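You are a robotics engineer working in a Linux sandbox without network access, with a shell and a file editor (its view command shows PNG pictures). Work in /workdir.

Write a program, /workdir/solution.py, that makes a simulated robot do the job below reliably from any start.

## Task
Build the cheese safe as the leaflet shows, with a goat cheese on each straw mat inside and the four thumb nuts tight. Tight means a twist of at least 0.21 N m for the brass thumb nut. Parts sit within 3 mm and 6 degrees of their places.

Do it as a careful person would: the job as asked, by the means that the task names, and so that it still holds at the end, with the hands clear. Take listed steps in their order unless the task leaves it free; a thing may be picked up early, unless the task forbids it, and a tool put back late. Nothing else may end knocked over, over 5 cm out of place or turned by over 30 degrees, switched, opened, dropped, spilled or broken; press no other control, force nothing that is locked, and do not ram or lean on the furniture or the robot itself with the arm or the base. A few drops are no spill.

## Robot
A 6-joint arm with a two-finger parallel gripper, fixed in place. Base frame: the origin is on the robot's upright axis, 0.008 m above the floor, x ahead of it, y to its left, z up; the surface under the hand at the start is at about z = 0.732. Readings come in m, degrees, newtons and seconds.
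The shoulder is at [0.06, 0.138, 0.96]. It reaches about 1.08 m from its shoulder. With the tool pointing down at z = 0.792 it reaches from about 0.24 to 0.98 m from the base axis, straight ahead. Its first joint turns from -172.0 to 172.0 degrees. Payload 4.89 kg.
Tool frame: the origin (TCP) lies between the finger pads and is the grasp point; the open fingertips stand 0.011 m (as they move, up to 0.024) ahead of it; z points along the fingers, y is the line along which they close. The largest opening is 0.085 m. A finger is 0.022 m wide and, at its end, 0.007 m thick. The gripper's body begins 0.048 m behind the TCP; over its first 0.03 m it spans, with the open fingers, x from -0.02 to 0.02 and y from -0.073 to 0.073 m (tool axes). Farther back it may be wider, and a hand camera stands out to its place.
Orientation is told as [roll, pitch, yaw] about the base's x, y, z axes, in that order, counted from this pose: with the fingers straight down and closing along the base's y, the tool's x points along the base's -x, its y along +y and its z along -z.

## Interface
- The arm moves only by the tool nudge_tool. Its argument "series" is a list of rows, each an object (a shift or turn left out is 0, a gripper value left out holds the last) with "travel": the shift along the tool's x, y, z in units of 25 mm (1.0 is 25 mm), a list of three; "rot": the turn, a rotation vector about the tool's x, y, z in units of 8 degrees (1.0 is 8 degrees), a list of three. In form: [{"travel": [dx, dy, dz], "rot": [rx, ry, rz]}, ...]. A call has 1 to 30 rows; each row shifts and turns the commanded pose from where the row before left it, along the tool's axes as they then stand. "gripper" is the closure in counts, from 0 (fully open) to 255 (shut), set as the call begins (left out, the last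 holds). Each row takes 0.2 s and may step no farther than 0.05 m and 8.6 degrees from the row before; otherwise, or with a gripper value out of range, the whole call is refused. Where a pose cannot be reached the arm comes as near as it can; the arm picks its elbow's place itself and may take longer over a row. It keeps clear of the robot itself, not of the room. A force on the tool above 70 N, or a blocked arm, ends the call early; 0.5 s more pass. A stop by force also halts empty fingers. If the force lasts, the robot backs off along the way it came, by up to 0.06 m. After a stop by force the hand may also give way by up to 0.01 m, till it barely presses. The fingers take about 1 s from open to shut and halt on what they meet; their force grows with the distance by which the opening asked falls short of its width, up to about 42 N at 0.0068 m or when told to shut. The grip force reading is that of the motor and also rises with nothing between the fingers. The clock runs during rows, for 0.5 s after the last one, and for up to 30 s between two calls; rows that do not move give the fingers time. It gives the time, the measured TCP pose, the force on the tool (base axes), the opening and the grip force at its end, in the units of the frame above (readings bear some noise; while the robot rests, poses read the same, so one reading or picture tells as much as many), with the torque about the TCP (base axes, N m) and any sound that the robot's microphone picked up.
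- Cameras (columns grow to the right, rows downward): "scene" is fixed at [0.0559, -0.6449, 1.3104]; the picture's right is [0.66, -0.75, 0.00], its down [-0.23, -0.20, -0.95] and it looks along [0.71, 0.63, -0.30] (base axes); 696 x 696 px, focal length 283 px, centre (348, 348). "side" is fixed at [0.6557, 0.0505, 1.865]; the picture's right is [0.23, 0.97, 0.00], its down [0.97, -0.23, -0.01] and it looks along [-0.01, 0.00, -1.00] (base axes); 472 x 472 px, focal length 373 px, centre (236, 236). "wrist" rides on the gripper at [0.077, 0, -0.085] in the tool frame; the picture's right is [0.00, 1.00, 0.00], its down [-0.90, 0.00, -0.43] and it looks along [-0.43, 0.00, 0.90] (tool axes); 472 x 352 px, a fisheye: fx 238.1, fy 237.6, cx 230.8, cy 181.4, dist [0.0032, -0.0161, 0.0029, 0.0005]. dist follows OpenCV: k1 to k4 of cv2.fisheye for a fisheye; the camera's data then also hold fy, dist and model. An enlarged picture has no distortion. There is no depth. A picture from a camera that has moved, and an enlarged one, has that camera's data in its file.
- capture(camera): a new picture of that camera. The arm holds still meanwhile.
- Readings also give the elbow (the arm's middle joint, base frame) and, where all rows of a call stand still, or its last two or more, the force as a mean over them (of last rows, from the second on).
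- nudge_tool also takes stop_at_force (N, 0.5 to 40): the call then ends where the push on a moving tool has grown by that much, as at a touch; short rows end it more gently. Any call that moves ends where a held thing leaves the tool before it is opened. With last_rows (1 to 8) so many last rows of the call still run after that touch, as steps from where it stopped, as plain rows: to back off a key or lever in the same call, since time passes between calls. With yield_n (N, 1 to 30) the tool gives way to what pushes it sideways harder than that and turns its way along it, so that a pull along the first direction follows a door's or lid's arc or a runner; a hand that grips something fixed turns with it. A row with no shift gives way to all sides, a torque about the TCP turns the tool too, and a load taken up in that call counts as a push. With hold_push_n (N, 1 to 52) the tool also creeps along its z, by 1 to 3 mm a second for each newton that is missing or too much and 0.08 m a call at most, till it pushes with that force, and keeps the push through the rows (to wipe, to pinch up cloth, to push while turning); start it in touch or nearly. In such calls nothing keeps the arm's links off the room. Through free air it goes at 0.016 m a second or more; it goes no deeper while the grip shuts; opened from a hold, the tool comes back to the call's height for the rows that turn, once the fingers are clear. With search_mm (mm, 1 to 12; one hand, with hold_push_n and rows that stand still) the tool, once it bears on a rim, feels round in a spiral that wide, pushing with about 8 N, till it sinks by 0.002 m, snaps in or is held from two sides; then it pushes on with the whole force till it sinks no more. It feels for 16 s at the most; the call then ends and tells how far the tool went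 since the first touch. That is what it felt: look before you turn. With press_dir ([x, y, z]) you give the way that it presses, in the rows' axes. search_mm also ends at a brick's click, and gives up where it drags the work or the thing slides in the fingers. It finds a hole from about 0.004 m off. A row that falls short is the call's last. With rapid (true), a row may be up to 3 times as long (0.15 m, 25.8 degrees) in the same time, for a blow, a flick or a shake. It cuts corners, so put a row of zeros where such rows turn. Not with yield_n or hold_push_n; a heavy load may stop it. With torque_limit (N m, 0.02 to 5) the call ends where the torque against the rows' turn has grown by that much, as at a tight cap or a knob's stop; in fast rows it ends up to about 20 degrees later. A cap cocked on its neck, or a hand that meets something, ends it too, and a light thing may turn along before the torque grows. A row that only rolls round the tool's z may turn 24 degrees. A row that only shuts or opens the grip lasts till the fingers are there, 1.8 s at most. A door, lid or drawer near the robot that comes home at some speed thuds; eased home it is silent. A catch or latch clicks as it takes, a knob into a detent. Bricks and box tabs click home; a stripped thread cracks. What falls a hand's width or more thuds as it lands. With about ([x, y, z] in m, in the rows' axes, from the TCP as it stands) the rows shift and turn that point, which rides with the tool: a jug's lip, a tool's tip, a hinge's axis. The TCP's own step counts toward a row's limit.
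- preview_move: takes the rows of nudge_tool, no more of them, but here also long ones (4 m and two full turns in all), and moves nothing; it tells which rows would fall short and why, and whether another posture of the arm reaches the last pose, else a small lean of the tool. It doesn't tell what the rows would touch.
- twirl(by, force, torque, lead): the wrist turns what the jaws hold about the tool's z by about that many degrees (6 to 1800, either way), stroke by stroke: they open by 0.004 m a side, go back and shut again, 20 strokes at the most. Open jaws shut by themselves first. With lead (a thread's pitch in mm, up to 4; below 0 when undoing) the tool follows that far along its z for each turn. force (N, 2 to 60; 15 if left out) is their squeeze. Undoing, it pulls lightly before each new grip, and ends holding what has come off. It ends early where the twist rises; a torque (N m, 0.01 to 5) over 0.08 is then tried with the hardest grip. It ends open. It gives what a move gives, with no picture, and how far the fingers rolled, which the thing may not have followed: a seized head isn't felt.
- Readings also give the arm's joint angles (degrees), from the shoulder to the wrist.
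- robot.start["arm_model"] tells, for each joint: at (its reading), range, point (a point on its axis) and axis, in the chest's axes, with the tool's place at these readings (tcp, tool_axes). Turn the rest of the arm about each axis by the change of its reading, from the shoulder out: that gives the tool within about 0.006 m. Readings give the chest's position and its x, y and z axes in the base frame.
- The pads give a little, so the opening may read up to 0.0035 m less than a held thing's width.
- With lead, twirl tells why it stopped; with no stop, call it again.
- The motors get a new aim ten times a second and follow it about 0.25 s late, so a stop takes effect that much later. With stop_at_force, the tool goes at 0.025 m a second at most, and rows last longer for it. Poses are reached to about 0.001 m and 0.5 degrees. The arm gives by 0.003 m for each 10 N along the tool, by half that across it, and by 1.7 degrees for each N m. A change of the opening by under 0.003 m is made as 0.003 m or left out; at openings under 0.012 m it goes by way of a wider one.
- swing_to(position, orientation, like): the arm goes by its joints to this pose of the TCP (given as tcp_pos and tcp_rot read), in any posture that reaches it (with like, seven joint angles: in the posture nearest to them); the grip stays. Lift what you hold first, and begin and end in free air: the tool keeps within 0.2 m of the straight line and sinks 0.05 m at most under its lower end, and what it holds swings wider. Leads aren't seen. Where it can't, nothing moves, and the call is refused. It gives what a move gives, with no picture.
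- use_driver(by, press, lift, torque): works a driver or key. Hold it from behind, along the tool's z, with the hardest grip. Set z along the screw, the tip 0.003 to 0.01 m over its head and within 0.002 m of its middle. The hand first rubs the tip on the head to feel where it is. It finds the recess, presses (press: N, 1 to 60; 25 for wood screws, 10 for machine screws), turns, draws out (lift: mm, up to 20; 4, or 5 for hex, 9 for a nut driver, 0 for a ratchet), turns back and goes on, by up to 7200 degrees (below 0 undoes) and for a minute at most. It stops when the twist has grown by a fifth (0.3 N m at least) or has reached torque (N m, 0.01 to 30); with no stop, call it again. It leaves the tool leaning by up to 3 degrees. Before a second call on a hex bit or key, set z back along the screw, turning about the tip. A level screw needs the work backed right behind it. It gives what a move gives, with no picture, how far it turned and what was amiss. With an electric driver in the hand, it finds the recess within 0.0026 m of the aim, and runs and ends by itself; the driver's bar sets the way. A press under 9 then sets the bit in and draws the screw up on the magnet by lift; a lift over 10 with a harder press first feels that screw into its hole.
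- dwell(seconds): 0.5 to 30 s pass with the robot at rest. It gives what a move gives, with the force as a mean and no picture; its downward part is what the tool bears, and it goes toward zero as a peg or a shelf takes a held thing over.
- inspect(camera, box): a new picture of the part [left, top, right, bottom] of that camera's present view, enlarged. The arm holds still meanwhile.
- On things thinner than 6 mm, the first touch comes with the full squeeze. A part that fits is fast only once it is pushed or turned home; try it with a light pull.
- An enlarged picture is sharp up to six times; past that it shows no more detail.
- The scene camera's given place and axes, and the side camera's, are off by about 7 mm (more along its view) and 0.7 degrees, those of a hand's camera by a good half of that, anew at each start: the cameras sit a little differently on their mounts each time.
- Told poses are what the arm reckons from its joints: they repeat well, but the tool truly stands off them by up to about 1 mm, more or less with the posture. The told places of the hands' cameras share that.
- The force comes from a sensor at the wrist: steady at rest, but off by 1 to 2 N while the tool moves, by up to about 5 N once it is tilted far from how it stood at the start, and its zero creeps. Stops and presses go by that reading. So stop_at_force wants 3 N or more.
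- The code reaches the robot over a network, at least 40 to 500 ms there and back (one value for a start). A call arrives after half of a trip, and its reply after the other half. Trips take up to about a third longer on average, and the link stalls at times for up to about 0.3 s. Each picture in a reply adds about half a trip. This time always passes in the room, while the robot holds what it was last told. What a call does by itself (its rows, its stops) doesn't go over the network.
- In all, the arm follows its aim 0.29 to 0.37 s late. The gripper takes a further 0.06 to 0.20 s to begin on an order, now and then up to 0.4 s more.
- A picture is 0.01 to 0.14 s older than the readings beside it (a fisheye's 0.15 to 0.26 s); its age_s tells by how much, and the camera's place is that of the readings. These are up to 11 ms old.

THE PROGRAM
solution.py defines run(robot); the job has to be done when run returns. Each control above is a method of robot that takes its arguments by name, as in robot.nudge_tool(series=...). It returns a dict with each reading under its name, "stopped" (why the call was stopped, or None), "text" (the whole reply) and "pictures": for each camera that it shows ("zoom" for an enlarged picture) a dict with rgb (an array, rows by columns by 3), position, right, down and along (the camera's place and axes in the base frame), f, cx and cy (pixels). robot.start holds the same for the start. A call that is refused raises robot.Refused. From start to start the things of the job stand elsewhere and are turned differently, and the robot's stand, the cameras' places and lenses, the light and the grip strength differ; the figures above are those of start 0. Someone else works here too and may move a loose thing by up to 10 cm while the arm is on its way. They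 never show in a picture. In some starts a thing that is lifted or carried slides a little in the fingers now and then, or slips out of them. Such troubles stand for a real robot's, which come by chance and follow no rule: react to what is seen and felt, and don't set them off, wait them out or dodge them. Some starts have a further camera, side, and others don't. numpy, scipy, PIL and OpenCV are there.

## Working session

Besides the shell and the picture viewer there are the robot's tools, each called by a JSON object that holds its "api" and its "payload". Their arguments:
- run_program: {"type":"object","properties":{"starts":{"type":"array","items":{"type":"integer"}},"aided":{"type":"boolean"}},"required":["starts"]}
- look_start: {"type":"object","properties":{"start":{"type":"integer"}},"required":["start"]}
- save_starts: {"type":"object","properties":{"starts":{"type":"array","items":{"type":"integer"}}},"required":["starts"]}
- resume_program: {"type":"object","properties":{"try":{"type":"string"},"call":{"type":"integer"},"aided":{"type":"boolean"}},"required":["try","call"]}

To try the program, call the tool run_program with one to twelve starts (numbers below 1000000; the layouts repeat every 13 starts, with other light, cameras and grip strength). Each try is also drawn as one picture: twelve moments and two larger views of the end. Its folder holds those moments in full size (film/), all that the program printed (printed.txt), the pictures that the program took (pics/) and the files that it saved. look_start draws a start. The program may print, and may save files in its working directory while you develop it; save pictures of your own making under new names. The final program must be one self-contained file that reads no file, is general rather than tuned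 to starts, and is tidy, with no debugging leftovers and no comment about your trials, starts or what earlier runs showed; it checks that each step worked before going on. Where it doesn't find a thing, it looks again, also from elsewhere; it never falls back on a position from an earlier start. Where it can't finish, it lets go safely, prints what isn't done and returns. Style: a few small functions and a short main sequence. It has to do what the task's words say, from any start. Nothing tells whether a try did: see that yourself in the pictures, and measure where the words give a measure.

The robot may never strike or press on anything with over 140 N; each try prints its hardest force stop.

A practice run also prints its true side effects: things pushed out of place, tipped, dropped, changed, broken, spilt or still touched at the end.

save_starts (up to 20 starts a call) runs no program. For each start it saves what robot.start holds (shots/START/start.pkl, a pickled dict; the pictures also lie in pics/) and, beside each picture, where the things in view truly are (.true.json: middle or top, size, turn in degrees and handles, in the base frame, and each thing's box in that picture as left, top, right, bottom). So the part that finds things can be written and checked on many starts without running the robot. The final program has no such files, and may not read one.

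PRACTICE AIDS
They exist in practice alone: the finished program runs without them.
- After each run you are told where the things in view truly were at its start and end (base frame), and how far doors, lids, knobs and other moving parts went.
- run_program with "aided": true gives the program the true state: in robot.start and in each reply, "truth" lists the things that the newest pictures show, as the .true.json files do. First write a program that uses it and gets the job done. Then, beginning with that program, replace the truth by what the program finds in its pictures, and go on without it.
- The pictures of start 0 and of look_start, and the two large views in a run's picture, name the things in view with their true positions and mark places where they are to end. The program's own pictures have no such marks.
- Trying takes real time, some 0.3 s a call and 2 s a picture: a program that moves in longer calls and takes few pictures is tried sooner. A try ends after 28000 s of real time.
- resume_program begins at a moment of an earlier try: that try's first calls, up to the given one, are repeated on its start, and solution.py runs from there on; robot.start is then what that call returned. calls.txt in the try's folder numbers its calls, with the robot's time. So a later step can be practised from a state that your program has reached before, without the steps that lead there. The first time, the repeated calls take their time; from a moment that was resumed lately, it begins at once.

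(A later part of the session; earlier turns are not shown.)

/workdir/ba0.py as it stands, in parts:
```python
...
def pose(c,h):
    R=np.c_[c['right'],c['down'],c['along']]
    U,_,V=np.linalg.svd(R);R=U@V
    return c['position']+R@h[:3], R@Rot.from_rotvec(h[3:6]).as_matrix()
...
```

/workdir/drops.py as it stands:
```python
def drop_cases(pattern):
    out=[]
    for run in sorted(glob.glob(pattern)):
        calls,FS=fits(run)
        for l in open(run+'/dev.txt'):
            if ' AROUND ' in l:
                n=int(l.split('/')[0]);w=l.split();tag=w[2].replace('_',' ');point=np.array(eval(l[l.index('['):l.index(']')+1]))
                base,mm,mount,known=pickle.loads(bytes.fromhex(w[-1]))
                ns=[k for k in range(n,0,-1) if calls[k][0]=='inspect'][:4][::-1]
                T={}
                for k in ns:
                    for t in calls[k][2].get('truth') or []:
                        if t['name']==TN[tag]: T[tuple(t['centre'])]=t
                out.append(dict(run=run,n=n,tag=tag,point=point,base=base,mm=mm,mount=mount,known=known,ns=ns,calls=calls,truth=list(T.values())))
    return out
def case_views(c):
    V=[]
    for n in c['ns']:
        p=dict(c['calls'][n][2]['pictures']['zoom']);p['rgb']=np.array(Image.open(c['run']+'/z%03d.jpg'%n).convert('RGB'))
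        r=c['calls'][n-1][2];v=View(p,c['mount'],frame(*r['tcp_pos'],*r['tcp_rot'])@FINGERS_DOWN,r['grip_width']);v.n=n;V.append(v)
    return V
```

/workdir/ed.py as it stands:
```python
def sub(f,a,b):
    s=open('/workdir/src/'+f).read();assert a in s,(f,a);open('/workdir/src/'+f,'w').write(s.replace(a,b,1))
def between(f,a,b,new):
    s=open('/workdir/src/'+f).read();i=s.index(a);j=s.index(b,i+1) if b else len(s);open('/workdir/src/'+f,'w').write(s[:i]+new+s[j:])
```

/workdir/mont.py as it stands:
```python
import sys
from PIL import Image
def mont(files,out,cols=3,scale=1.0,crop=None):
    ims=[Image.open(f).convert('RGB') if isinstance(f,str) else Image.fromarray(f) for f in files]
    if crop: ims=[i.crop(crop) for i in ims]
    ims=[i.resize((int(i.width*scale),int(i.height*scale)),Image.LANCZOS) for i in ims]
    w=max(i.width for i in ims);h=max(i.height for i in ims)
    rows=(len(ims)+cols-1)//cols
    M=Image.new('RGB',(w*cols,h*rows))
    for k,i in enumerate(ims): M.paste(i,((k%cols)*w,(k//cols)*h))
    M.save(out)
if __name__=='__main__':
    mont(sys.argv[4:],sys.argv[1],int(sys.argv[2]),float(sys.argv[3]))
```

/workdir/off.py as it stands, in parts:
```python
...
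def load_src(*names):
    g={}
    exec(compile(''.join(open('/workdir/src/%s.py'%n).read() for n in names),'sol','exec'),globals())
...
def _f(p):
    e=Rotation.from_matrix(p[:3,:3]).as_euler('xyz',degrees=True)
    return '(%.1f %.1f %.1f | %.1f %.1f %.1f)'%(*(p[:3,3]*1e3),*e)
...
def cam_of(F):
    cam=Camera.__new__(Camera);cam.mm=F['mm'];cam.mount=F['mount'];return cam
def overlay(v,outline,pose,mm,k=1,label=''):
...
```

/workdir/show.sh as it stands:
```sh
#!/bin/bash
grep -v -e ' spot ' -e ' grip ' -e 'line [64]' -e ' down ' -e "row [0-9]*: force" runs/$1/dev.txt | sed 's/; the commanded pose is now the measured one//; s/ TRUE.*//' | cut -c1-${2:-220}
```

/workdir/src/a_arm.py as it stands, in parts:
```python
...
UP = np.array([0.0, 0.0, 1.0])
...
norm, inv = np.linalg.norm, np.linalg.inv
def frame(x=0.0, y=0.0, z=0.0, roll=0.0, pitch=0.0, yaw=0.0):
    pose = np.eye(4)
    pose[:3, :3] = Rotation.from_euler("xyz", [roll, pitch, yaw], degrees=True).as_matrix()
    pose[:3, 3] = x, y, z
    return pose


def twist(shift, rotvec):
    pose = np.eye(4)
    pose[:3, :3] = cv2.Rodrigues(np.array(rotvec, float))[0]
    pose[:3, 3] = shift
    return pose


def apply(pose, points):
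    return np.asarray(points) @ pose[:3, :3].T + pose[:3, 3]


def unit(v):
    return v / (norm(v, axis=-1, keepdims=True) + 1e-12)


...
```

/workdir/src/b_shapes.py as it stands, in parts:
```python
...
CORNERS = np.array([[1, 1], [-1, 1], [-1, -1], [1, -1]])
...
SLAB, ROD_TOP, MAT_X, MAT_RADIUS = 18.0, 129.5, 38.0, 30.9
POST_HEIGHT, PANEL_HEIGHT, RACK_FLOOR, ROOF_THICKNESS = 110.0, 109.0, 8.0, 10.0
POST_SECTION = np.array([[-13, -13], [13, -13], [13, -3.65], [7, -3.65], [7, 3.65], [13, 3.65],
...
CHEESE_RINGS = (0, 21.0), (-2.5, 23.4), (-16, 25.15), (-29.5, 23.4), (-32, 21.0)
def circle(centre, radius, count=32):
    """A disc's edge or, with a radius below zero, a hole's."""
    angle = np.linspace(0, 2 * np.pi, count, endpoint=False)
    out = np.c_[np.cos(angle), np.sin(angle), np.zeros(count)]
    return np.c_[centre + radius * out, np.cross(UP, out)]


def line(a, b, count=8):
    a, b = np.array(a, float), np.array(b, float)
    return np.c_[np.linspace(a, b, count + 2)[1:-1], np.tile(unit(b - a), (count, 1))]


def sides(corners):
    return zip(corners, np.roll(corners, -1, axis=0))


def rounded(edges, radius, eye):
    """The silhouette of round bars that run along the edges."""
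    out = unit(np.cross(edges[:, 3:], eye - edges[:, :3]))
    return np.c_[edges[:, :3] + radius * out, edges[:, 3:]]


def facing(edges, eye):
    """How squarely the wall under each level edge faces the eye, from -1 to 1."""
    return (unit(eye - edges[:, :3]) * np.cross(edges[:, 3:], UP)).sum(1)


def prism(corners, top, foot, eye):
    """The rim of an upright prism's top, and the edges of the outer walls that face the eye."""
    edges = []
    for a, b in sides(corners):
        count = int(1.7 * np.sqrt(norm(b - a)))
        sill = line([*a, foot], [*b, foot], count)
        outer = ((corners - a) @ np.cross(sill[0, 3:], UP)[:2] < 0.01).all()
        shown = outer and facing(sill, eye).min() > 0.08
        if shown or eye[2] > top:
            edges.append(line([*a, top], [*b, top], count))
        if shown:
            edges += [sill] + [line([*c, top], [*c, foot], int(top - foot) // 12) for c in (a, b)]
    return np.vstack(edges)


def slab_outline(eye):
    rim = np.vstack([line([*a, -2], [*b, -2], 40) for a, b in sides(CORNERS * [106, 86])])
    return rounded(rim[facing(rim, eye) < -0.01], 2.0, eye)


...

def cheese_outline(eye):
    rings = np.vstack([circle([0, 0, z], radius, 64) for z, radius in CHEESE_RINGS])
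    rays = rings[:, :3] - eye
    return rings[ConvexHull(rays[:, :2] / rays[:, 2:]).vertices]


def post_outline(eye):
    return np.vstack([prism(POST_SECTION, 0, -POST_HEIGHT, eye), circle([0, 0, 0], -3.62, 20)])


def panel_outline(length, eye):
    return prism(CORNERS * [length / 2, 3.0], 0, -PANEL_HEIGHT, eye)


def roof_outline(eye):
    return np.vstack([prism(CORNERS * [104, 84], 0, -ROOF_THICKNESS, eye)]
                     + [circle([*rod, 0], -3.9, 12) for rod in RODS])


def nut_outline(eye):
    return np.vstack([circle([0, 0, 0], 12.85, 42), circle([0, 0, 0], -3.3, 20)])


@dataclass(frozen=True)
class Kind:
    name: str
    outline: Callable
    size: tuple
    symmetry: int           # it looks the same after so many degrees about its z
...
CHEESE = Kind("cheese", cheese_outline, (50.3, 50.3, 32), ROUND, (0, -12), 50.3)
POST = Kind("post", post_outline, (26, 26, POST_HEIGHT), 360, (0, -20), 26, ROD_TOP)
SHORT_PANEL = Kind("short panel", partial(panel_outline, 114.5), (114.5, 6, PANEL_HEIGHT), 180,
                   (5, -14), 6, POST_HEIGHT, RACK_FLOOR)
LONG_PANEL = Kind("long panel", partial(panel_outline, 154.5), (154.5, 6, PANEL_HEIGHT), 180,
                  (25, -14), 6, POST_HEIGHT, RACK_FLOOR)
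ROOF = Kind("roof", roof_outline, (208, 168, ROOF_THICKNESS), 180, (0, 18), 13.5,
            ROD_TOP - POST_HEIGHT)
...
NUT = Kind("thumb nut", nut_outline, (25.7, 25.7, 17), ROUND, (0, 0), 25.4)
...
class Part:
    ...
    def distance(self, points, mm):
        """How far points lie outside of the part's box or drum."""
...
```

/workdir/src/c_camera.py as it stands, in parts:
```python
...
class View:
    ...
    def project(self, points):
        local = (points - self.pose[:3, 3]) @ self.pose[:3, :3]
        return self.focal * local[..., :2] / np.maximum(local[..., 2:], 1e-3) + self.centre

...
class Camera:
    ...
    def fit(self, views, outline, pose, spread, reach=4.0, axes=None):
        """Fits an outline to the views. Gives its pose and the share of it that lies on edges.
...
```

```bash
cd /workdir && cp -r src src_v2 && python3 - <<'E'
import json,glob
for f in sorted(glob.glob('/workdir/shots/*/pics/*.true.json')):
    for t in json.load(open(f))['things']:
        if t['tilt']>4: print(f,t)
print(len(glob.glob('/workdir/shots/*')))
E
cat > t_dn.py <<'E'
exec(open('off.py').read());load_src('a_arm','b_shapes','c_camera','d_spot');exec(open('drops.py').read())
from mont import mont
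C=drop_cases('runs/019_*');ims=[]
for i in map(int,sys.argv[2:]):
    c=C[i];V=case_views(c);T=sorted(c['truth'],key=lambda t:(t['tilt']<5,norm(np.array(t['centre'][:2])-c['point'][:2])))
    p=np.array(T[0]['centre']);h=int(sys.argv[1])
    for v in V:
        im=cv2.getRectSubPix(v.rgb.astype(np.uint8),(h,h),tuple(v.project(p).clip(0,471)));ims.append(cv2.resize(im,(200,200),interpolation=cv2.INTER_CUBIC))
mont(ims,'pics/m.png',8,1)
E
python3 t_dn.py 50 4 5 12 34 41 55
```

```text
/workdir/shots/1/pics/000_scene.true.json {'name': 'cheese slate', 'centre': [0.545, -0.093, 0.746], 'size': [0.155, 0.078, 0.007], 'yaw': -103.0, 'tilt': 180, 'foot_top_z': [0.743, 0.75], 'box': [336, 412, 381, 438]}
/workdir/shots/1/pics/000_side.true.json {'name': 'cheese slate', 'centre': [0.545, -0.093, 0.746], 'size': [0.155, 0.078, 0.007], 'yaw': -103.0, 'tilt': 180, 'foot_top_z': [0.743, 0.75]}
/workdir/shots/1/pics/000_wrist.true.json {'name': 'cheese slate', 'centre': [0.545, -0.093, 0.746], 'size': [0.155, 0.078, 0.007], 'yaw': -103.0, 'tilt': 180, 'foot_top_z': [0.743, 0.75], 'box': [127, 80, 217, 144]}
/workdir/shots/100/pics/000_scene.true.json {'name': 'round goat cheese', 'centre': [0.481, 0.089, 0.758], 'size': [0.05, 0.05, 0.032], 'yaw': -104.0, 'tilt': 13, 'foot_top_z': [0.736, 0.78], 'box': [436, 335, 457, 356]}
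/workdir/shots/100/pics/000_side.true.json {'name': 'round goat cheese', 'centre': [0.481, 0.089, 0.758], 'size': [0.05, 0.05, 0.032], 'yaw': -104.0, 'tilt': 13, 'foot_top_z': [0.736, 0.78], 'box': [310, 235, 330, 255]}
/workdir/shots/100/pics/000_wrist.true.json {'name': 'round goat cheese', 'centre': [0.481, 0.089, 0.758], 'size': [0.05, 0.05, 0.032], 'yaw': -104.0, 'tilt': 13, 'foot_top_z': [0.736, 0.78], 'box': [298, 140, 327, 169]}
/workdir/shots/22/pics/000_scene.true.json {'name': 'round goat cheese', 'centre': [0.481, 0.089, 0.758], 'size': [0.05, 0.05, 0.032], 'yaw': -104.0, 'tilt': 13, 'foot_top_z': [0.736, 0.78], 'box': [445, 325, 468, 347]}
/workdir/shots/22/pics/000_side.true.json {'name': 'round goat cheese', 'centre': [0.481, 0.089, 0.758], 'size': [0.05, 0.05, 0.032], 'yaw': -104.0, 'tilt': 13, 'foot_top_z': [0.736, 0.78], 'box': [314, 246, 336, 267]}
/workdir/shots/22/pics/000_wrist.true.json {'name': 'round goat cheese', 'centre': [0.481, 0.089, 0.758], 'size': [0.05, 0.05, 0.032], 'yaw': -104.0, 'tilt': 13, 'foot_top_z': [0.736, 0.78], 'box': [237, 60, 272, 95]}
/workdir/shots/35/pics/000_scene.true.json {'name': 'round goat cheese', 'centre': [0.481, 0.089, 0.758], 'size': [0.05, 0.05, 0.032], 'yaw': -104.0, 'tilt': 13, 'foot_top_z': [0.736, 0.78], 'box': [205, 293, 227, 313]}
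/workdir/shots/35/pics/000_side.true.json {'name': 'round goat cheese', 'centre': [0.481, 0.089, 0.758], 'size': [0.05, 0.05, 0.032], 'yaw': -104.0, 'tilt': 13, 'foot_top_z': [0.736, 0.78], 'box': [327, 292, 353, 317]}
/workdir/shots/35/pics/000_wrist.true.json {'name': 'round goat cheese', 'centre': [0.481, 0.089, 0.758], 'size': [0.05, 0.05, 0.032], 'yaw': -104.0, 'tilt': 13, 'foot_top_z': [0.736, 0.78], 'box': [58, 250, 79, 273]}
/workdir/shots/5/pics/000_scene.true.json {'name': 'cheese slate', 'centre': [0.635, -0.194, 0.746], 'size': [0.158, 0.074, 0.007], 'yaw': 77.0, 'tilt': 180, 'foot_top_z': [0.742, 0.749], 'box': [346, 298, 399, 327]}
/workdir/shots/5/pics/000_side.true.json {'name': 'cheese slate', 'centre': [0.635, -0.194, 0.746], 'size': [0.158, 0.074, 0.007], 'yaw': 77.0, 'tilt': 180, 'foot_top_z': [0.742, 0.749], 'box': [315, 204, 387, 253]}
/workdir/shots/5/pics/000_wrist.true.json {'name': 'cheese slate', 'centre': [0.635, -0.194, 0.746], 'size': [0.158, 0.074, 0.007], 'yaw': 77.0, 'tilt': 180, 'foot_top_z': [0.742, 0.749], 'box': [175, 192, 257, 237]}
/workdir/shots/7/pics/000_scene.true.json {'name': 'cheese slate', 'centre': [0.496, 0.178, 0.744], 'size': [0.151, 0.08, 0.007], 'yaw': -82.0, 'tilt': 180, 'foot_top_z': [0.74, 0.747], 'box': [361, 215, 410, 276]}
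/workdir/shots/7/pics/000_side.true.json {'name': 'cheese slate', 'centre': [0.496, 0.178, 0.744], 'size': [0.151, 0.08, 0.007], 'yaw': -82.0, 'tilt': 180, 'foot_top_z': [0.74, 0.747], 'box': [237, 329, 295, 411]}
/workdir/shots/7/pics/000_wrist.true.json {'name': 'cheese slate', 'centre': [0.496, 0.178, 0.744], 'size': [0.151, 0.08, 0.007], 'yaw': -82.0, 'tilt': 180, 'foot_top_z': [0.74, 0.747], 'box': [113, 207, 203, 254]}
/workdir/shots/9/pics/000_scene.true.json {'name': 'round goat cheese', 'centre': [0.481, 0.089, 0.758], 'size': [0.05, 0.05, 0.032], 'yaw': -104.0, 'tilt': 13, 'foot_top_z': [0.736, 0.78], 'box': [431, 399, 452, 420]}
/workdir/shots/9/pics/000_side.true.json {'name': 'round goat cheese', 'centre': [0.481, 0.089, 0.758], 'size': [0.05, 0.05, 0.032], 'yaw': -104.0, 'tilt': 13, 'foot_top_z': [0.736, 0.78], 'box': [193, 321, 216, 344]}
/workdir/shots/9/pics/000_wrist.true.json {'name': 'round goat cheese', 'centre': [0.481, 0.089, 0.758], 'size': [0.05, 0.05, 0.032], 'yaw': -104.0, 'tilt': 13, 'foot_top_z': [0.736, 0.78], 'box': [101, 158, 125, 183]}
23
```

View /workdir/pics/m.png

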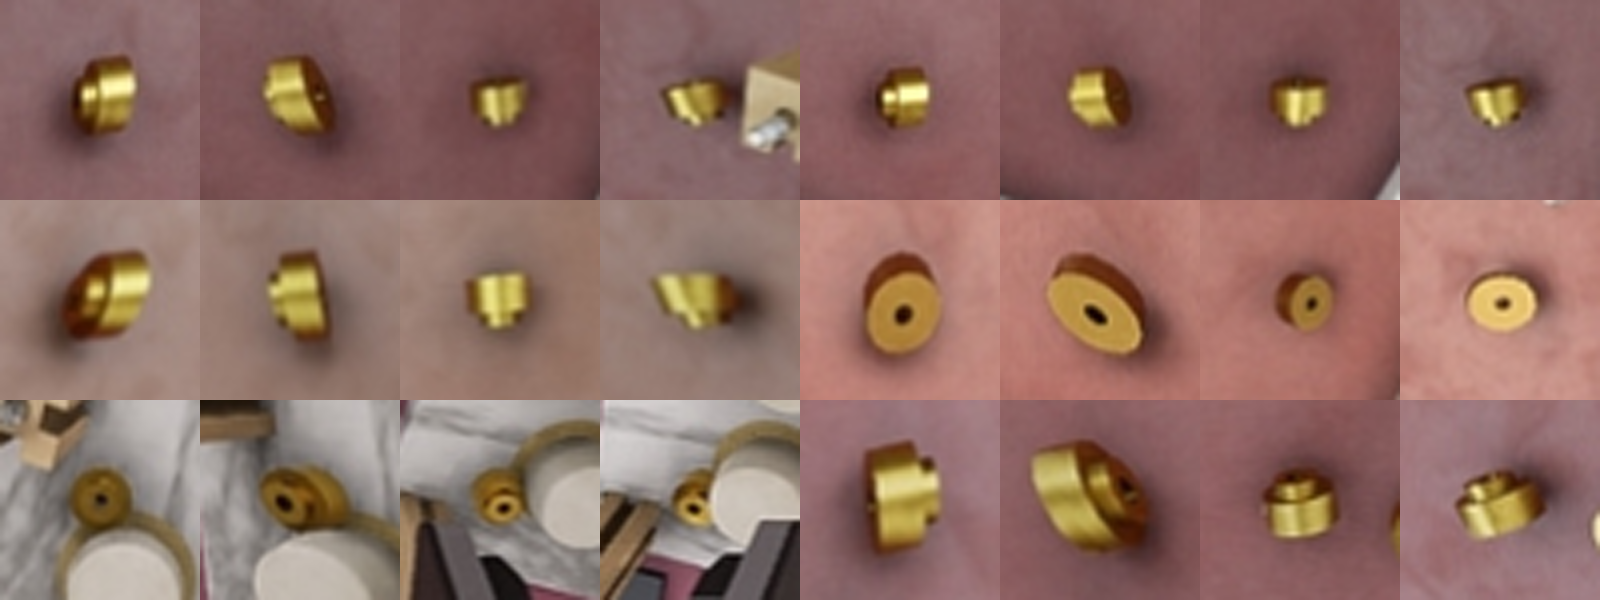

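```bash
cd /workdir && python3 - <<'E'
from ed import *
between('b_shapes.py','def cheese_outline','def post_outline','''def cheese_outline(eye):
    rings = np.vstack([circle([0, 0, z], radius, 64)[:, :3] for z, radius in CHEESE_RINGS])
    ahead = unit(-eye)
    right = unit(np.cross(ahead, np.eye(3)[np.argmin(abs(ahead))]))
    rays = (rings - eye) @ np.c_[right, np.cross(right, ahead), ahead]
    hull = ConvexHull(rays[:, :2] / rays[:, 2:])
    loop = np.r_[hull.vertices, hull.vertices[0]]
    run = np.r_[0, np.cumsum(norm(np.diff(hull.points[loop], axis=0), axis=1))]
    share, index = np.modf(np.interp(np.arange(64) / 64 * run[-1], run, np.arange(len(run))))
    starts, ends = rings[loop[index.astype(int)]], rings[loop[index.astype(int) + 1]]
    return np.c_[starts + share[:, None] * (ends - starts), unit(ends - starts)]


''')
between('b_shapes.py','def panel_outline','def roof_outline','''def panel_outline(length, eye):
    """The frame and, where the eye looks well onto its face, the window in it."""
    edges = [prism(CORNERS * [length / 2, 3.0], 0, -PANEL_HEIGHT, eye)]
    middle, face = -PANEL_HEIGHT / 2 * UP, np.array([0, np.sign(eye[1]), 0])
    if unit(eye - middle) @ face > 0.4:
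        halves = [[face[1] * (length / 2 - BAR), 0, 0], [0, 0, PANEL_HEIGHT / 2 - BAR]]
        for a, b in sides(middle + CORNERS @ halves):
            hidden = (eye - a) @ (2 * middle - a - b) < 0
            edges.append(line(a + 3 * hidden * face, b + 3 * hidden * face, 12))
    return np.vstack(edges)


''')
between('b_shapes.py','def nut_outline','@dataclass(frozen','''def nut_outline(eye):
    if eye[2] > 0.2 * norm(eye):
        return np.vstack([drum(12.85, 0, -12, eye), circle([0, 0, 0], -3.3, 20)])
    boss = drum(8.5, -12, -17, eye)
    edges = [drum(12.85, 0, -12, eye), boss[boss[:, 2] < -12]]
    return np.vstack(edges + [circle([0, 0, -17], 3.3, 20)] * int(eye[2] < -0.5 * norm(eye)))


''')
sub('b_shapes.py','def slab_outline','''def drum(radius, top, foot, eye):
    """The rims and flanks of a drum. Seen end on, only the near rim counts."""
    oblique = norm(eye[:2]) > 0.5 * norm(eye)
    edges = [rounded(line(a * UP, b * UP, int(top - foot) // 2), radius, eye)
             for a, b in ((top, foot), (foot, top)) if oblique]
    for z, shown in ((top, eye[2] > top), (foot, eye[2] < foot)):
        rim = circle(z * UP, radius, int(3.3 * radius))
        edges.append(rim[shown | oblique & (facing(rim, eye) > 0)])
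    return np.vstack(edges)


def slab_outline''')
sub('b_shapes.py','POST_HEIGHT, PANEL_HEIGHT, RACK_FLOOR, ROOF_THICKNESS = 110.0, 109.0, 8.0, 10.0','POST_HEIGHT, PANEL_HEIGHT, BAR, RACK_FLOOR, ROOF_THICKNESS = 110.0, 109.0, 15.0, 8.0, 10.0')
E
cat >> src/d_spot.py <<'E'
def grain(view, blur):
    """The way that edges run near each pixel, as a complex number of twice their angle."""
    down, right = (ndimage.gaussian_filter(view.rgb, (1, 1, 0), order)
                   for order in ((1, 0, 0), (0, 1, 0)))
    ways = ((down - 1j * right) ** 2).sum(2)
    ways = ndimage.gaussian_filter(ways / (abs(ways) + 40), blur)
    return ways / (abs(ways) + 0.4 / (1 + blur / 2)) * view.clear


def agreement(views, grains, outline, poses, mm, count):
    """How well an outline follows the grains in each of many poses that are turned alike."""
    total = 0.0
    for view, ways in zip(views, grains):
        edges = outline(apply(inv(poses[0]), view.pose[:3, 3]) / mm)
        edges = edges[np.linspace(0, len(edges) - 1, count).astype(int)] * mm
        starts, ends = (view.project(points @ poses[:, :3, :3].swapaxes(1, 2) + poses[:, None, :3, 3])
                        for points in (edges[:, :3], edges[:, :3] + edges[:, 3:]))
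        pixels = np.rint(starts).clip(0, np.array(ways.shape[::-1]) - 1).astype(int)
        runs = (unit(ends - starts) @ [1, -1j]) ** 2
        total = total + (ways[pixels[..., 1], pixels[..., 0]] * runs).real.mean(1)
    return total / len(views)


def resting_poses(kind, centre, radius, floors, mm, chance):
    """Random poses, all turned alike, in which a part might have come to rest round a centre."""
    turn = Rotation.random(random_state=chance)
    if chance.random() < 0.5:
        turn = Rotation.from_euler("z", chance.uniform(0, 7)) * CUBE[chance.integers(len(CUBE))]
    size, count = np.array(kind.size) * mm, 300
    poses = np.tile(twist(centre, turn.as_rotvec()), (count, 1, 1))
    poses[:, :3, 3] += size[2] / 2 * poses[0, :3, 2] + abs(poses[0, 2, :3]) @ size / 2.2 * UP
    poses[1:, :2, 3] += chance.uniform(-radius, radius, (count - 1, 2))
    poses[:, 2, 3] += chance.choice(floors, count) + chance.exponential(size.max() / 8, count)
    return poses


def jostled(kind, pose, reach, mm, chance):
    """The pose and random ones round it, in which the part's edges are about so far off."""
    size, count = np.array(kind.size) * mm, 60
    levers = np.sqrt(size @ size - size ** 2) / 2.5
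    steps = np.tile(np.eye(4), (count, 1, 1))
    steps[1:, :3, 3], turns = chance.normal(0, reach, (2, count - 1, 3)) * chance.random((count - 1, 1))
    steps[1:, :3, :3] = Rotation.from_rotvec(turns / levers).as_matrix()
    return pose @ frame(z=-size[2] / 2) @ steps @ frame(z=size[2] / 2)


CUBE = Rotation.create_group("O")


def tumbled_poses(views, kind, centre, radius, floors, known, mm, tries=500):
    chance = np.random.default_rng(0)
    pixel = norm(views[0].pose[:3, 3] - centre) / views[0].focal
    reach = 0.0006 * np.sqrt(max(kind.size))
    batches = (resting_poses(kind, centre, radius, floors, mm, chance) for _ in range(tries))
    for keep, rounds in ((150, 1), (70, 2), (30, 4), (12, 6), (6, 10)):
        grains = [grain(view, reach / pixel) for view in views]
        for _ in range(rounds):
            best = []
            for poses in batches:
                scores = agreement(views, grains, kind.outline, poses, mm, 36)
                middles = poses[:, :3, 3] - kind.size[2] * mm / 2 * poses[:, :3, 2]
                for part in known:
                    scores[part.distance(middles, mm) < min(kind.size) * mm / 3] = 0
                best.append((scores.max(), poses[scores.argmax()]))
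            best = sorted(best, key=lambda found: -found[0])[:keep if _ == rounds - 1 else None]
            batches = [jostled(kind, pose, reach, mm, chance) for _, pose in best]
        reach *= 0.6 if keep < 150 else 1
    return best


E
cat > t_s.py <<'E'
exec(open('off.py').read());load_src('a_arm','b_shapes','c_camera','d_spot');exec(open('drops.py').read())
from mont import mont
import os
C=drop_cases('runs/019_*');ims=[];K={k.name:k for k in(CHEESE,POST,SHORT_PANEL,LONG_PANEL,ROOF,NUT)}
def one(i):
    c=C[i];V=case_views(c);kind=K[c['tag']];mm=c['mm'];cam=cam_of(c);t0=time.time()
    known=[Part(K[n],p) for n,p in c['known'] if K[n].size[2]==kind.size[2]]
    best=tumbled_poses(V,kind,c['point'],0.17,[0,0,SLAB*mm]+([0.13] if kind is ROOF else []),known,mm);t1=time.time()-t0;out=[]
    for s,p in best:
        p,q=cam.fit(V,kind.outline,p,(4,4,4,4,4,4),4);m=apply(p,[0,0,-kind.size[2]*mm/2+(0.015 if kind is ROOF else 0)])
        t=min(c['truth'],key=lambda t:norm(m-t['centre']));out.append('%.2f/%.2f/%dmm/%d:%d'%(s,q,1e3*norm(m-t['centre']),np.degrees(np.arccos(p[2,2])),t['tilt']))
    print(i,c['tag'],'%.0fs'%t1,*out[:5],flush=True)
from multiprocessing import Pool
Pool(2).map(one,list(map(int,sys.argv[1:])),1)
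E
OMP_NUM_THREADS=1 python3 t_s.py 1 3 4 5 7 10 11 12 14 15 17 19 22 23 24 29 31 33 34 41 43 44 51 53 54 55
```

```text
5 thumb nut 6s 0.68/0.90/5mm/1:180 0.68/0.91/5mm/1:180 0.68/0.91/5mm/1:180 0.68/0.90/5mm/1:180 0.68/0.91/5mm/2:180
4 thumb nut 6s 0.48/0.67/4mm/157:90 0.47/0.66/8mm/30:0 0.47/0.72/5mm/44:90 0.47/0.68/3mm/32:90 0.45/0.64/1mm/154:90
12 thumb nut 6s 0.46/0.59/11mm/132:0 0.45/0.59/10mm/137:0 0.44/0.64/6mm/160:0 0.43/0.68/3mm/138:90 0.43/0.61/8mm/50:90
34 thumb nut 6s 0.70/0.99/0mm/42:41 0.70/0.99/0mm/43:41 0.69/0.99/0mm/42:41 0.69/0.99/0mm/42:41 0.69/1.00/0mm/42:41
41 thumb nut 7s 0.56/0.88/0mm/175:180 0.56/0.88/0mm/175:180 0.55/0.86/0mm/174:180 0.55/0.88/0mm/175:180 0.55/0.88/0mm/175:180
55 thumb nut 6s 0.48/0.55/2mm/152:90 0.47/0.64/3mm/142:90 0.46/0.51/11mm/131:0 0.45/0.64/4mm/39:90 0.45/0.63/3mm/141:90multiprocessing.pool.RemoteTraceback: 
"""
Traceback (most recent call last):
  File "/workdir/t_s.py", line 8, in one
    best=tumbled_poses(V,kind,c['point'],0.17,[0,0,SLAB*mm]+([0.13] if kind is ROOF else []),known,mm);t1=time.time()-t0;out=[]
  File "sol", line 651, in tumbled_poses
  File "sol", line 605, in agreement
  File "sol", line 295, in panel_outline
  File "sol", line 240, in prism
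ValueError: need at least one array to concatenate
"""

The above exception was the direct cause of the following exception:

Traceback (most recent call last):
  File "/workdir/t_s.py", line 14, in <module>
    Pool(2).map(one,list(map(int,sys.argv[1:])),1)
    ~~~~~~~~~~~^^^^^^^^^^^^^^^^^^^^^^^^^^^^^^^^^^^
ValueError: need at least one array to concatenate
```

```bash
cd /workdir && python3 - <<'E'
from ed import *
between('b_shapes.py','def prism(','def drum(','''def prism(corners, top, foot, eye):
    """The end of an upright prism that faces the eye, and the outer walls that do."""
    edges = []
    for a, b in sides(corners):
        out = unit(np.array([b[1] - a[1], a[0] - b[0]]))
        outer = ((corners - a) @ out < 0.01).all()
        shown = outer and (eye[:2] - a) @ out > 0.08 * norm(eye - foot * UP)
        for z, end_shown in ((top, eye[2] > top), (foot, eye[2] < foot)):
            if shown or end_shown:
                edges.append(line([*a, z], [*b, z], int(1.7 * np.sqrt(norm(b - a)))))
        if shown:
            edges += [line([*c, top], [*c, foot], int(top - foot) // 12) for c in (a, b)]
    return np.vstack(edges)


''')
between('b_shapes.py','def line(','def sides(','''def line(a, b, count=8):
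    along = np.subtract(b, a)
    shares = np.arange(1, count + 1)[:, None] / (count + 1)
    return np.hstack([a + shares * along, 0 * shares + unit(along)])


''')
E
OMP_NUM_THREADS=1 python3 t_s.py 1 3 7 10 11 14 15 17 19 22 23 24 29 31 33 43 44 51 53 54
```

```text
3 long panel 5s 0.66/0.93/1mm/26:27 0.65/0.95/1mm/153:27 0.55/0.95/1mm/153:27 0.53/0.75/2mm/5:4 0.48/0.64/7mm/176:4
1 short panel 5s 0.71/0.94/1mm/96:83 0.71/0.94/1mm/96:83 0.71/0.94/1mm/96:83 0.70/0.94/1mm/96:83 0.70/0.94/1mm/82:83
10 long panel 5s 0.52/0.87/0mm/160:20 0.43/0.56/86mm/32:20 0.43/0.58/119mm/7:20 0.43/0.57/136mm/2:20 0.42/0.61/95mm/150:20
7 post 7s 0.60/0.86/0mm/89:90 0.60/0.86/0mm/89:90 0.52/0.78/0mm/89:90 0.51/0.77/0mm/89:90 0.50/0.79/0mm/89:90
11 long panel 5s 0.73/0.92/0mm/104:105 0.73/0.92/0mm/75:105 0.73/0.92/0mm/75:105 0.73/0.92/0mm/75:105 0.72/0.92/0mm/75:105
14 roof 6s 0.47/0.71/30mm/144:36 0.34/0.36/129mm/124:36 0.33/0.42/108mm/94:36 0.33/0.40/98mm/94:36 0.32/0.40/109mm/94:36
15 post 7s 0.56/0.82/0mm/89:90 0.56/0.80/0mm/89:90 0.55/0.78/0mm/89:90 0.55/0.82/0mm/89:90 0.53/0.82/0mm/89:90
17 short panel 5s 0.64/0.85/0mm/44:45 0.64/0.85/0mm/44:45 0.64/0.85/0mm/44:45 0.64/0.85/0mm/44:45 0.63/0.85/0mm/135:45
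19 long panel 5s 0.67/0.93/0mm/145:36 0.66/0.92/0mm/34:36 0.66/0.93/0mm/145:36 0.65/0.93/0mm/145:36 0.43/0.67/150mm/134:36
22 roof 6s 0.45/0.74/30mm/179:0 0.32/0.40/116mm/115:0 0.32/0.39/234mm/134:0 0.31/0.35/139mm/117:0 0.31/0.45/114mm/64:0
23 short panel 5s 0.72/0.94/0mm/89:90 0.72/0.94/0mm/90:90 0.72/0.94/0mm/89:90 0.72/0.94/0mm/89:90 0.72/0.94/0mm/89:90
24 short panel 5s 0.69/0.88/0mm/89:90 0.69/0.87/0mm/89:90 0.69/0.87/0mm/89:90 0.69/0.88/0mm/89:90 0.69/0.88/0mm/89:90
29 roof 6s 0.32/0.50/190mm/89:50 0.30/0.44/155mm/89:50 0.30/0.46/180mm/88:50 0.30/0.57/214mm/47:50 0.30/0.46/195mm/90:50
31 short panel 5s 0.63/0.88/0mm/62:62 0.63/0.87/0mm/62:62 0.63/0.87/0mm/117:62 0.62/0.88/0mm/62:62 0.50/0.73/7mm/92:62
33 long panel 6s 0.70/0.96/0mm/91:90 0.70/0.96/0mm/91:90 0.70/0.96/0mm/91:90 0.70/0.96/0mm/91:90 0.70/0.96/0mm/91:90
43 roof 6s 0.34/0.60/35mm/118:62 0.32/0.38/181mm/93:62 0.31/0.37/259mm/116:62 0.30/0.33/180mm/93:62 0.30/0.58/160mm/4:62
44 short panel 5s 0.63/0.86/0mm/109:109 0.63/0.86/0mm/109:109 0.63/0.86/0mm/109:109 0.62/0.86/0mm/109:109 0.62/0.86/0mm/70:109
51 short panel 5s 0.72/1.00/1mm/91:92 0.71/1.00/1mm/88:92 0.71/1.00/1mm/88:92 0.71/1.00/1mm/91:92 0.71/1.00/1mm/88:92
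53 long panel 5s 0.62/0.88/0mm/0:0 0.60/0.88/0mm/0:0 0.60/0.88/0mm/0:0 0.60/0.79/1mm/1:0 0.60/0.79/1mm/1:0
54 long panel 5s 0.66/0.92/0mm/0:0 0.66/0.92/0mm/179:0 0.66/0.92/0mm/179:0 0.65/0.92/0mm/179:0 0.65/0.78/0mm/100:80
```

```bash
cd /workdir && cat > t_s2.py <<'E'
exec(open('off.py').read());load_src('a_arm','b_shapes','c_camera','d_spot');exec(open('drops.py').read())
from mont import mont
C=drop_cases('runs/019_*');ims=[]
for i in (4,12,55):
    c=C[i];V=case_views(c);kind=NUT;mm=c['mm'];cam=cam_of(c);t=[t for t in c['truth'] if t['tilt']==90][0];out=[]
    G=[grain(v,0.3) for v in V];G2=[grain(v,1.5) for v in V]
    for yaw in range(0,360,20):
        p=frame(*t['centre'],yaw=yaw)@frame(roll=90)@frame(z=8.5*mm);p,q=cam.fit(V,kind.outline,p,(4,4,4,10,10,1),2);out.append((q,yaw,p))
    q,yaw,p=max(out,key=lambda o:o[0]);print(i,[round(o[0],2) for o in out],_f(p),agreement(V,G,kind.outline,p[None],mm,36),agreement(V,G2,kind.outline,p[None],mm,36))
    for v in V:
        im=overlay(v,kind.outline,p,mm,6);ims.append(cv2.getRectSubPix(im,(260,260),tuple(6*v.project(np.array(t['centre'])))))
mont(ims,'pics/m.png',4,1)
E
python3 t_s2.py | sed 's/np.float64//g'
```

```text
4 [(0.79), (0.79), (0.63), (0.63), (0.63), (0.55), (0.63), (0.65), (0.68), (0.79), (0.78), (0.66), (0.66), (0.63), (0.56), (0.58), (0.58), (0.61)] (528.3 170.7 756.3 | 89.3 0.1 -166.5) [0.33689165] [0.31726471]
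12 [(0.63), (0.78), (0.65), (0.68), (0.61), (0.62), (0.56), (0.63), (0.61), (0.84), (0.84), (0.64), (0.64), (0.66), (0.51), (0.58), (0.57), (0.62)] (503.7 256.1 747.4 | 89.2 0.1 -169.7) [0.33754521] [0.25154269]
55 [(0.67), (0.85), (0.85), (0.64), (0.61), (0.58), (0.63), (0.58), (0.62), (0.67), (0.76), (0.66), (0.59), (0.6), (0.58), (0.55), (0.7), (0.64)] (424.6 169.9 751.2 | 90.1 0.0 29.7) [0.41980808] [0.37731093]
```

View /workdir/pics/m.png

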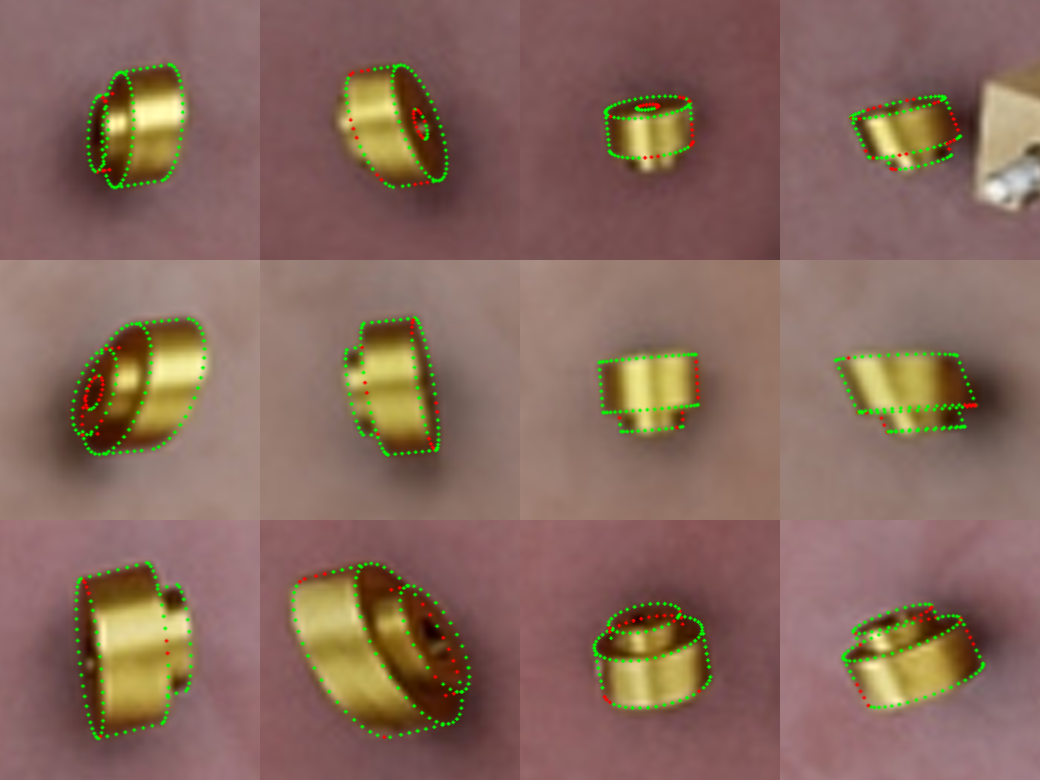

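```bash
cd /workdir && cat runs/01[89]_*/dev.txt | grep ' sight rod' | awk '{print $11}' | sort | uniq -c | head -12 | tr '\n' ' '; echo; grep -h ' sight cheese' runs/01[89]_*/dev.txt | cut -c1-70 | awk '{print $4,$5,$6,$11}' | tr '\n' ';'; echo; ./show.sh 018_start4 150 | grep -A9 -B1 'sight rod.* 0\.[0-7][0-9] *$' | head -30; for k in cheese post short long roof thumb; do echo $k $(cat runs/018_*/dev.txt | grep -B1 " take $k" | grep ' grip ' | awk '{print $3"/"int($6)}'); done; ./show.sh 019_start9 150 | grep -e cheese -e TROUBLE | head -12; python3 - <<'E'
import pickle
s=pickle.load(open('/workdir/shots/0/start.pkl','rb'));m=s['arm_model']
print([(j['at'],j['range']) for j in m['joints']] if 'joints' in m else m)
E
```

```text
      1 0.68       1 0.88       1 0.89       1 0.90       2 0.92       7 0.93       3 0.94      18 0.96      35 0.97      55 0.99     118 1.00 
(0.69 0.59 1.19 1.00;(0.15 -0.47 1.22 0.98;(0.12 0.33 1.14 1.00;(0.34 0.05 1.29 1.00;(-0.56 -0.02 1.31 1.00;(0.70 1.01 1.72 1.00;(-0.24 0.16 1.30 0.97;(-0.12 -0.73 1.03 0.97;(0.77 0.43 0.65 0.88;(0.22 -0.03 0.99 0.95;(0.62 0.15 0.34 0.91;(0.78 -0.52 0.54 1.00;(-0.37 0.22 1.09 0.95;(-0.62 -0.30 0.99 1.00;(0.12 -0.03 1.22 1.00;(-0.46 -0.43 1.32 0.98;(0.72 1.03 1.18 1.00;(-0.22 0.14 1.21 1.00;(-0.46 -0.86 1.26 0.88;(0.14 -0.60 1.06 0.98;(-0.93 3.42 0.57 0.42;(0.80 0.00 0.94 1.00;(-0.19 0.29 1.20 0.98;(0.31 -0.18 0.82 0.97;(-0.30 0.50 0.82 0.98;(-0.19 0.22 1.07 1.00;(-0.57 0.05 0.64 1.00;
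202/435  sight rod (-0.50 -0.54 0.11 | 0.00 -0.00 -0.00) 0.97 
204/439  sight rod (-0.67 0.77 0.49 | -0.00 -0.00 -0.00) 0.68 
218/471 TROUBLE the base is not to be seen
222/480  sight rod (-0.45 0.02 0.13 | 0.00 -0.00 -0.00) 0.99 
224/484  sight rod (-0.62 0.03 0.15 | 0.00 -0.00 -0.00) 1.00 
224/484  track (635.03 321.15 751.77 | -0.06 -0.00 92.10)
226/486  sight post (-0.66 -0.23 -0.37 | 0.00 -0.00 -0.05) 0.93
228/489  sight post (-0.02 -0.12 -0.42 | 0.00 0.00 0.27) 0.89
228/489   grooves 0.10 -0.36 -0.30 span 110.25
234/505  take short panel (676.24 616.28 850.83 | -0.01 -0.15 59.19) (-0.08 -0.06 -0.56 | -0.01 -0.15 0.08) 1.00 1.00
237/512  shut 0.0059 0.006051608418520125 36.6 [-0.4 -0.9  1. ]
cheese 0/22 0/20 0/22 0/22 -10/40 0/17 0/17 0/19 0/19 0/20 0/21 0/22 0/22
post 0/12 0/12 0/11 0/11 0/12 0/16 0/12 -5/17 0/12 0/12 0/13 0/12 0/11 0/12 0/12 0/12 0/12 -20/53 0/12 0/12 0/12 0/13 0/12 0/11 0/12
short 0/14 0/14 0/14 0/13 0/13 0/13 0/13 0/13 0/13 0/13
long 0/15 -15/53 -5/20 -15/27 0/13 0/10 -5/19 -15/26
roof 0/14 0/14 0/11 0/11 0/12
thumb 0/27 0/26 0/27 0/31 0/29 0/26 0/26 0/29 0/26 0/26 0/26 0/22 0/22 0/22 0/29 0/23 0/22 0/22 0/23 0/23
40/107  take cheese (386.12 42.33 770.71 | -0.01 -0.03 0.00) (-0.16 0.14 0.00 | -0.01 -0.03 0.00) 0.98 1.00
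55/134  sight cheese (-0.19 0.22 1.07 | -0.00 -0.00 -0.00) 1.00
65/152  take cheese (480.13 89.35 774.75 | 0.00 -0.02 -0.01) (0.07 -0.14 0.09 | 0.00 -0.02 -0.00) 0.58 0.53
65/152 TROUBLE the cheese has moved
77/173  take cheese (480.27 89.51 774.28 | -0.01 -0.03 -0.03) (0.09 -0.04 -0.48 | -0.01 -0.03 -0.02) 0.61 0.51
77/173 TROUBLE the cheese has moved
89/195  take cheese (480.15 89.52 773.84 | -0.00 -0.03 -0.03) (0.01 -0.02 -0.83 | -0.00 -0.03 -0.02) 0.55 0.56
104/223  sight cheese (-0.57 0.05 0.64 | 0.00 0.00 -0.00) 1.00
264/573 TROUBLE no loose short panel is to be seen
{'at': [-0.19, 0.2, 0.0, 102.14, 102.15, 89.97, -0.14], 'range': [[-170.0, 170.0], [-95.0, 112.0], [0.0, 0.0], [2.0, 164.0], [-66.0, 273.0], [-170.0, 170.0], [-175.0, 175.0]], 'point': [[0.06, 0.0, 0.0], [0.0605, 0.138, 0.0], [0.0605, 0.138, 0.0], [0.0615, 0.007, 0.425], [0.4444, 0.0057, 0.3412], [0.4449, 0.1327, 0.3412], [0.5445, 0.1324, 0.2409]], 'axis': [[0.0, 0.0, 1.0], [0.0034, 1.0, 0.0], [0.0, 0.0, 0.0], [0.0034, 1.0, 0.0], [-0.0034, -1.0, 0.0], [-1.0, 0.0034, 0.0032], [-0.0032, 0.0005, -1.0]], 'slides': [False, False, False, False, False, False, False], 'tcp': [0.5441, 0.1325, 0.0989], 'tool_axes': [[-1.0, 0.0009, 0.0032], [0.0009, 1.0, 0.0005], [-0.0032, 0.0005, -1.0]]}
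```

```bash
cd /workdir && ./show.sh 018_start5 330 | tail -32 | cut -c1-330
```

```text
450/1233  in hand (-0.53 -0.20 1.49 | -0.11 -0.47 -0.00) 0.98
453/1238   line (-0.51 0.20 4.28 | 0.16 0.02 0.06) F[-0.1  0.1 -0.5] M[-0.03 -0.03  0.01]
454/1240   lower (-0.35 -0.10 -3.82 | 0.16 0.02 -0.04) F[ 0.1 -0.5 -0.9] M[ 0.12 -0.05 -0.01]
455/1304  twirl ['chest position: [-0.0002, 0.0001, 0.96]', 'chest axes: [[1.0, 0.0, 0.0], [0.0, 1.0, 0.0], [0.0, 0.0, 1.0]]', 'fingers rolled: 1060.0', 'strokes: 7'] (685.70 -71.00 913.40 | -178.70 0.50 6.60)
456/1366  twirl ['chest position: [-0.0002, 0.0001, 0.96]', 'chest axes: [[1.0, 0.0, 0.0], [0.0, 1.0, 0.0], [0.0, 0.0, 1.0]]', 'fingers rolled: 900.0', 'strokes: 6'] (685.40 -71.10 912.10 | -179.00 0.50 6.30)
457/1430  twirl ['chest position: [-0.0002, 0.0001, 0.96]', 'chest axes: [[1.0, 0.0, 0.0], [0.0, 1.0, 0.0], [0.0, 0.0, 1.0]]', 'fingers rolled: 663.0', 'strokes: 6'] (685.70 -71.00 911.60 | -179.80 -1.00 123.10)
458/1518  twirl ['chest position: [-0.0002, 0.0001, 0.96]', 'chest axes: [[1.0, 0.0, 0.0], [0.0, 1.0, 0.0], [0.0, 0.0, 1.0]]', 'fingers rolled: 748.0', 'strokes: 10', 'stopped: the twist at the wrist rose to the torque asked for'] (686.10 -70.80 911.80 | 178.70 0.00 -126.10)
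462/1524  sight thumb nut (0.57 0.21 -1.09 | 0.00 -0.00 0.00) 1.00
464/1527  sight rod (0.12 0.18 0.71 | -0.00 0.00 -0.00) 1.00 
464/1527  track (767.57 -3.49 760.36 | 0.09 -0.17 76.64)
470/1540  take thumb nut (776.89 257.54 759.26 | -0.76 0.24 -0.00) (0.13 -0.35 -0.09 | -0.76 0.24 -0.00) 0.77 1.00
473/1546  shut 0.0255 0.0251362441992521 22.8 [-0.7 -0.6  0.2]
477/1552  in hand (-0.54 -0.34 1.29 | -0.03 -0.44 -0.00) 1.00
480/1558   line (-0.51 0.35 3.68 | 0.37 0.07 0.05) F[-0.1 -0.4 -0.9] M[ 0.06 -0.03  0.01]
481/1560   lower (-0.04 -0.41 -3.41 | 0.17 -0.13 0.06) F[ 0.2 -1.1 -0.3] M[ 0.11  0.01 -0.01]
482/1624  twirl ['chest position: [-0.0002, 0.0001, 0.96]', 'chest axes: [[1.0, 0.0, 0.0], [0.0, 1.0, 0.0], [0.0, 0.0, 1.0]]', 'fingers rolled: 1060.0', 'strokes: 7'] (809.60 -100.20 911.90 | -179.60 -0.60 6.40)
483/1686  twirl ['chest position: [-0.0002, 0.0001, 0.96]', 'chest axes: [[1.0, 0.0, 0.0], [0.0, 1.0, 0.0], [0.0, 0.0, 1.0]]', 'fingers rolled: 900.0', 'strokes: 6'] (810.00 -100.80 910.70 | 179.60 -0.40 6.20)
484/1756  twirl ['chest position: [-0.0002, 0.0001, 0.96]', 'chest axes: [[1.0, 0.0, 0.0], [0.0, 1.0, 0.0], [0.0, 0.0, 1.0]]', 'fingers rolled: 651.0', 'strokes: 8'] (810.40 -100.20 909.30 | 179.90 -0.40 76.50)
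485/1816  twirl ['chest position: [-0.0002, 0.0001, 0.96]', 'chest axes: [[1.0, 0.0, 0.0], [0.0, 1.0, 0.0], [0.0, 0.0, 1.0]]', 'fingers rolled: 790.0', 'strokes: 5'] (810.40 -100.70 909.00 | 180.00 -0.90 7.70)
489/1823  sight thumb nut (0.28 0.90 -0.70 | -0.00 0.00 0.00) 1.00
491/1826  sight rod (0.23 -0.07 0.59 | -0.00 0.00 -0.00) 1.00 
491/1826  track (767.70 -3.29 760.36 | 0.09 -0.17 76.64)
497/1838  take thumb nut (914.90 -122.91 760.20 | 1.52 2.08 0.03) (-0.08 0.15 0.68 | 1.52 2.08 0.03) 0.73 1.00
500/1844  shut 0.0252 0.0251362441992521 23.2 [ 0.  -0.7  0.1]
504/1850  in hand (-1.11 -0.35 2.72 | 0.27 -0.89 0.00) 0.98
507/1856   line (-0.16 -0.63 3.76 | -0.09 -0.27 -0.05) F[-0.5  0.1 -0.8] M[-0.01 -0.08 -0.01]
508/1858   lower (-0.72 -0.57 -4.44 | -0.09 -0.27 -0.05) F[-0.7 -0.3 -0.1] M[-0.04  0.   -0.02]
509/1922  twirl ['chest position: [-0.0002, 0.0001, 0.96]', 'chest axes: [[1.0, 0.0, 0.0], [0.0, 1.0, 0.0], [0.0, 0.0, 1.0]]', 'fingers rolled: 1040.0', 'strokes: 7'] (850.50 63.10 914.70 | -179.40 0.00 26.10)
510/1984  twirl ['chest position: [-0.0002, 0.0001, 0.96]', 'chest axes: [[1.0, 0.0, 0.0], [0.0, 1.0, 0.0], [0.0, 0.0, 1.0]]', 'fingers rolled: 900.0', 'strokes: 6'] (850.00 63.00 912.80 | -179.80 -0.20 25.70)
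511/2055  twirl ['chest position: [-0.0002, 0.0001, 0.96]', 'chest axes: [[1.0, 0.0, 0.0], [0.0, 1.0, 0.0], [0.0, 0.0, 1.0]]', 'fingers rolled: 663.0', 'strokes: 7'] (849.80 63.10 911.80 | 179.90 0.50 -159.30)
512/2096  twirl ['chest position: [-0.0002, 0.0001, 0.96]', 'chest axes: [[1.0, 0.0, 0.0], [0.0, 1.0, 0.0], [0.0, 0.0, 1.0]]', 'fingers rolled: 269.0', 'strokes: 6', 'stopped: the twist at the wrist rose to the torque asked for'] (849.80 62.70 911.00 | 179.70 0.00 111.30)
516/2102  sight thumb nut (-0.43 -0.01 -0.67 | 0.00 -0.00 0.00) 1.00
```

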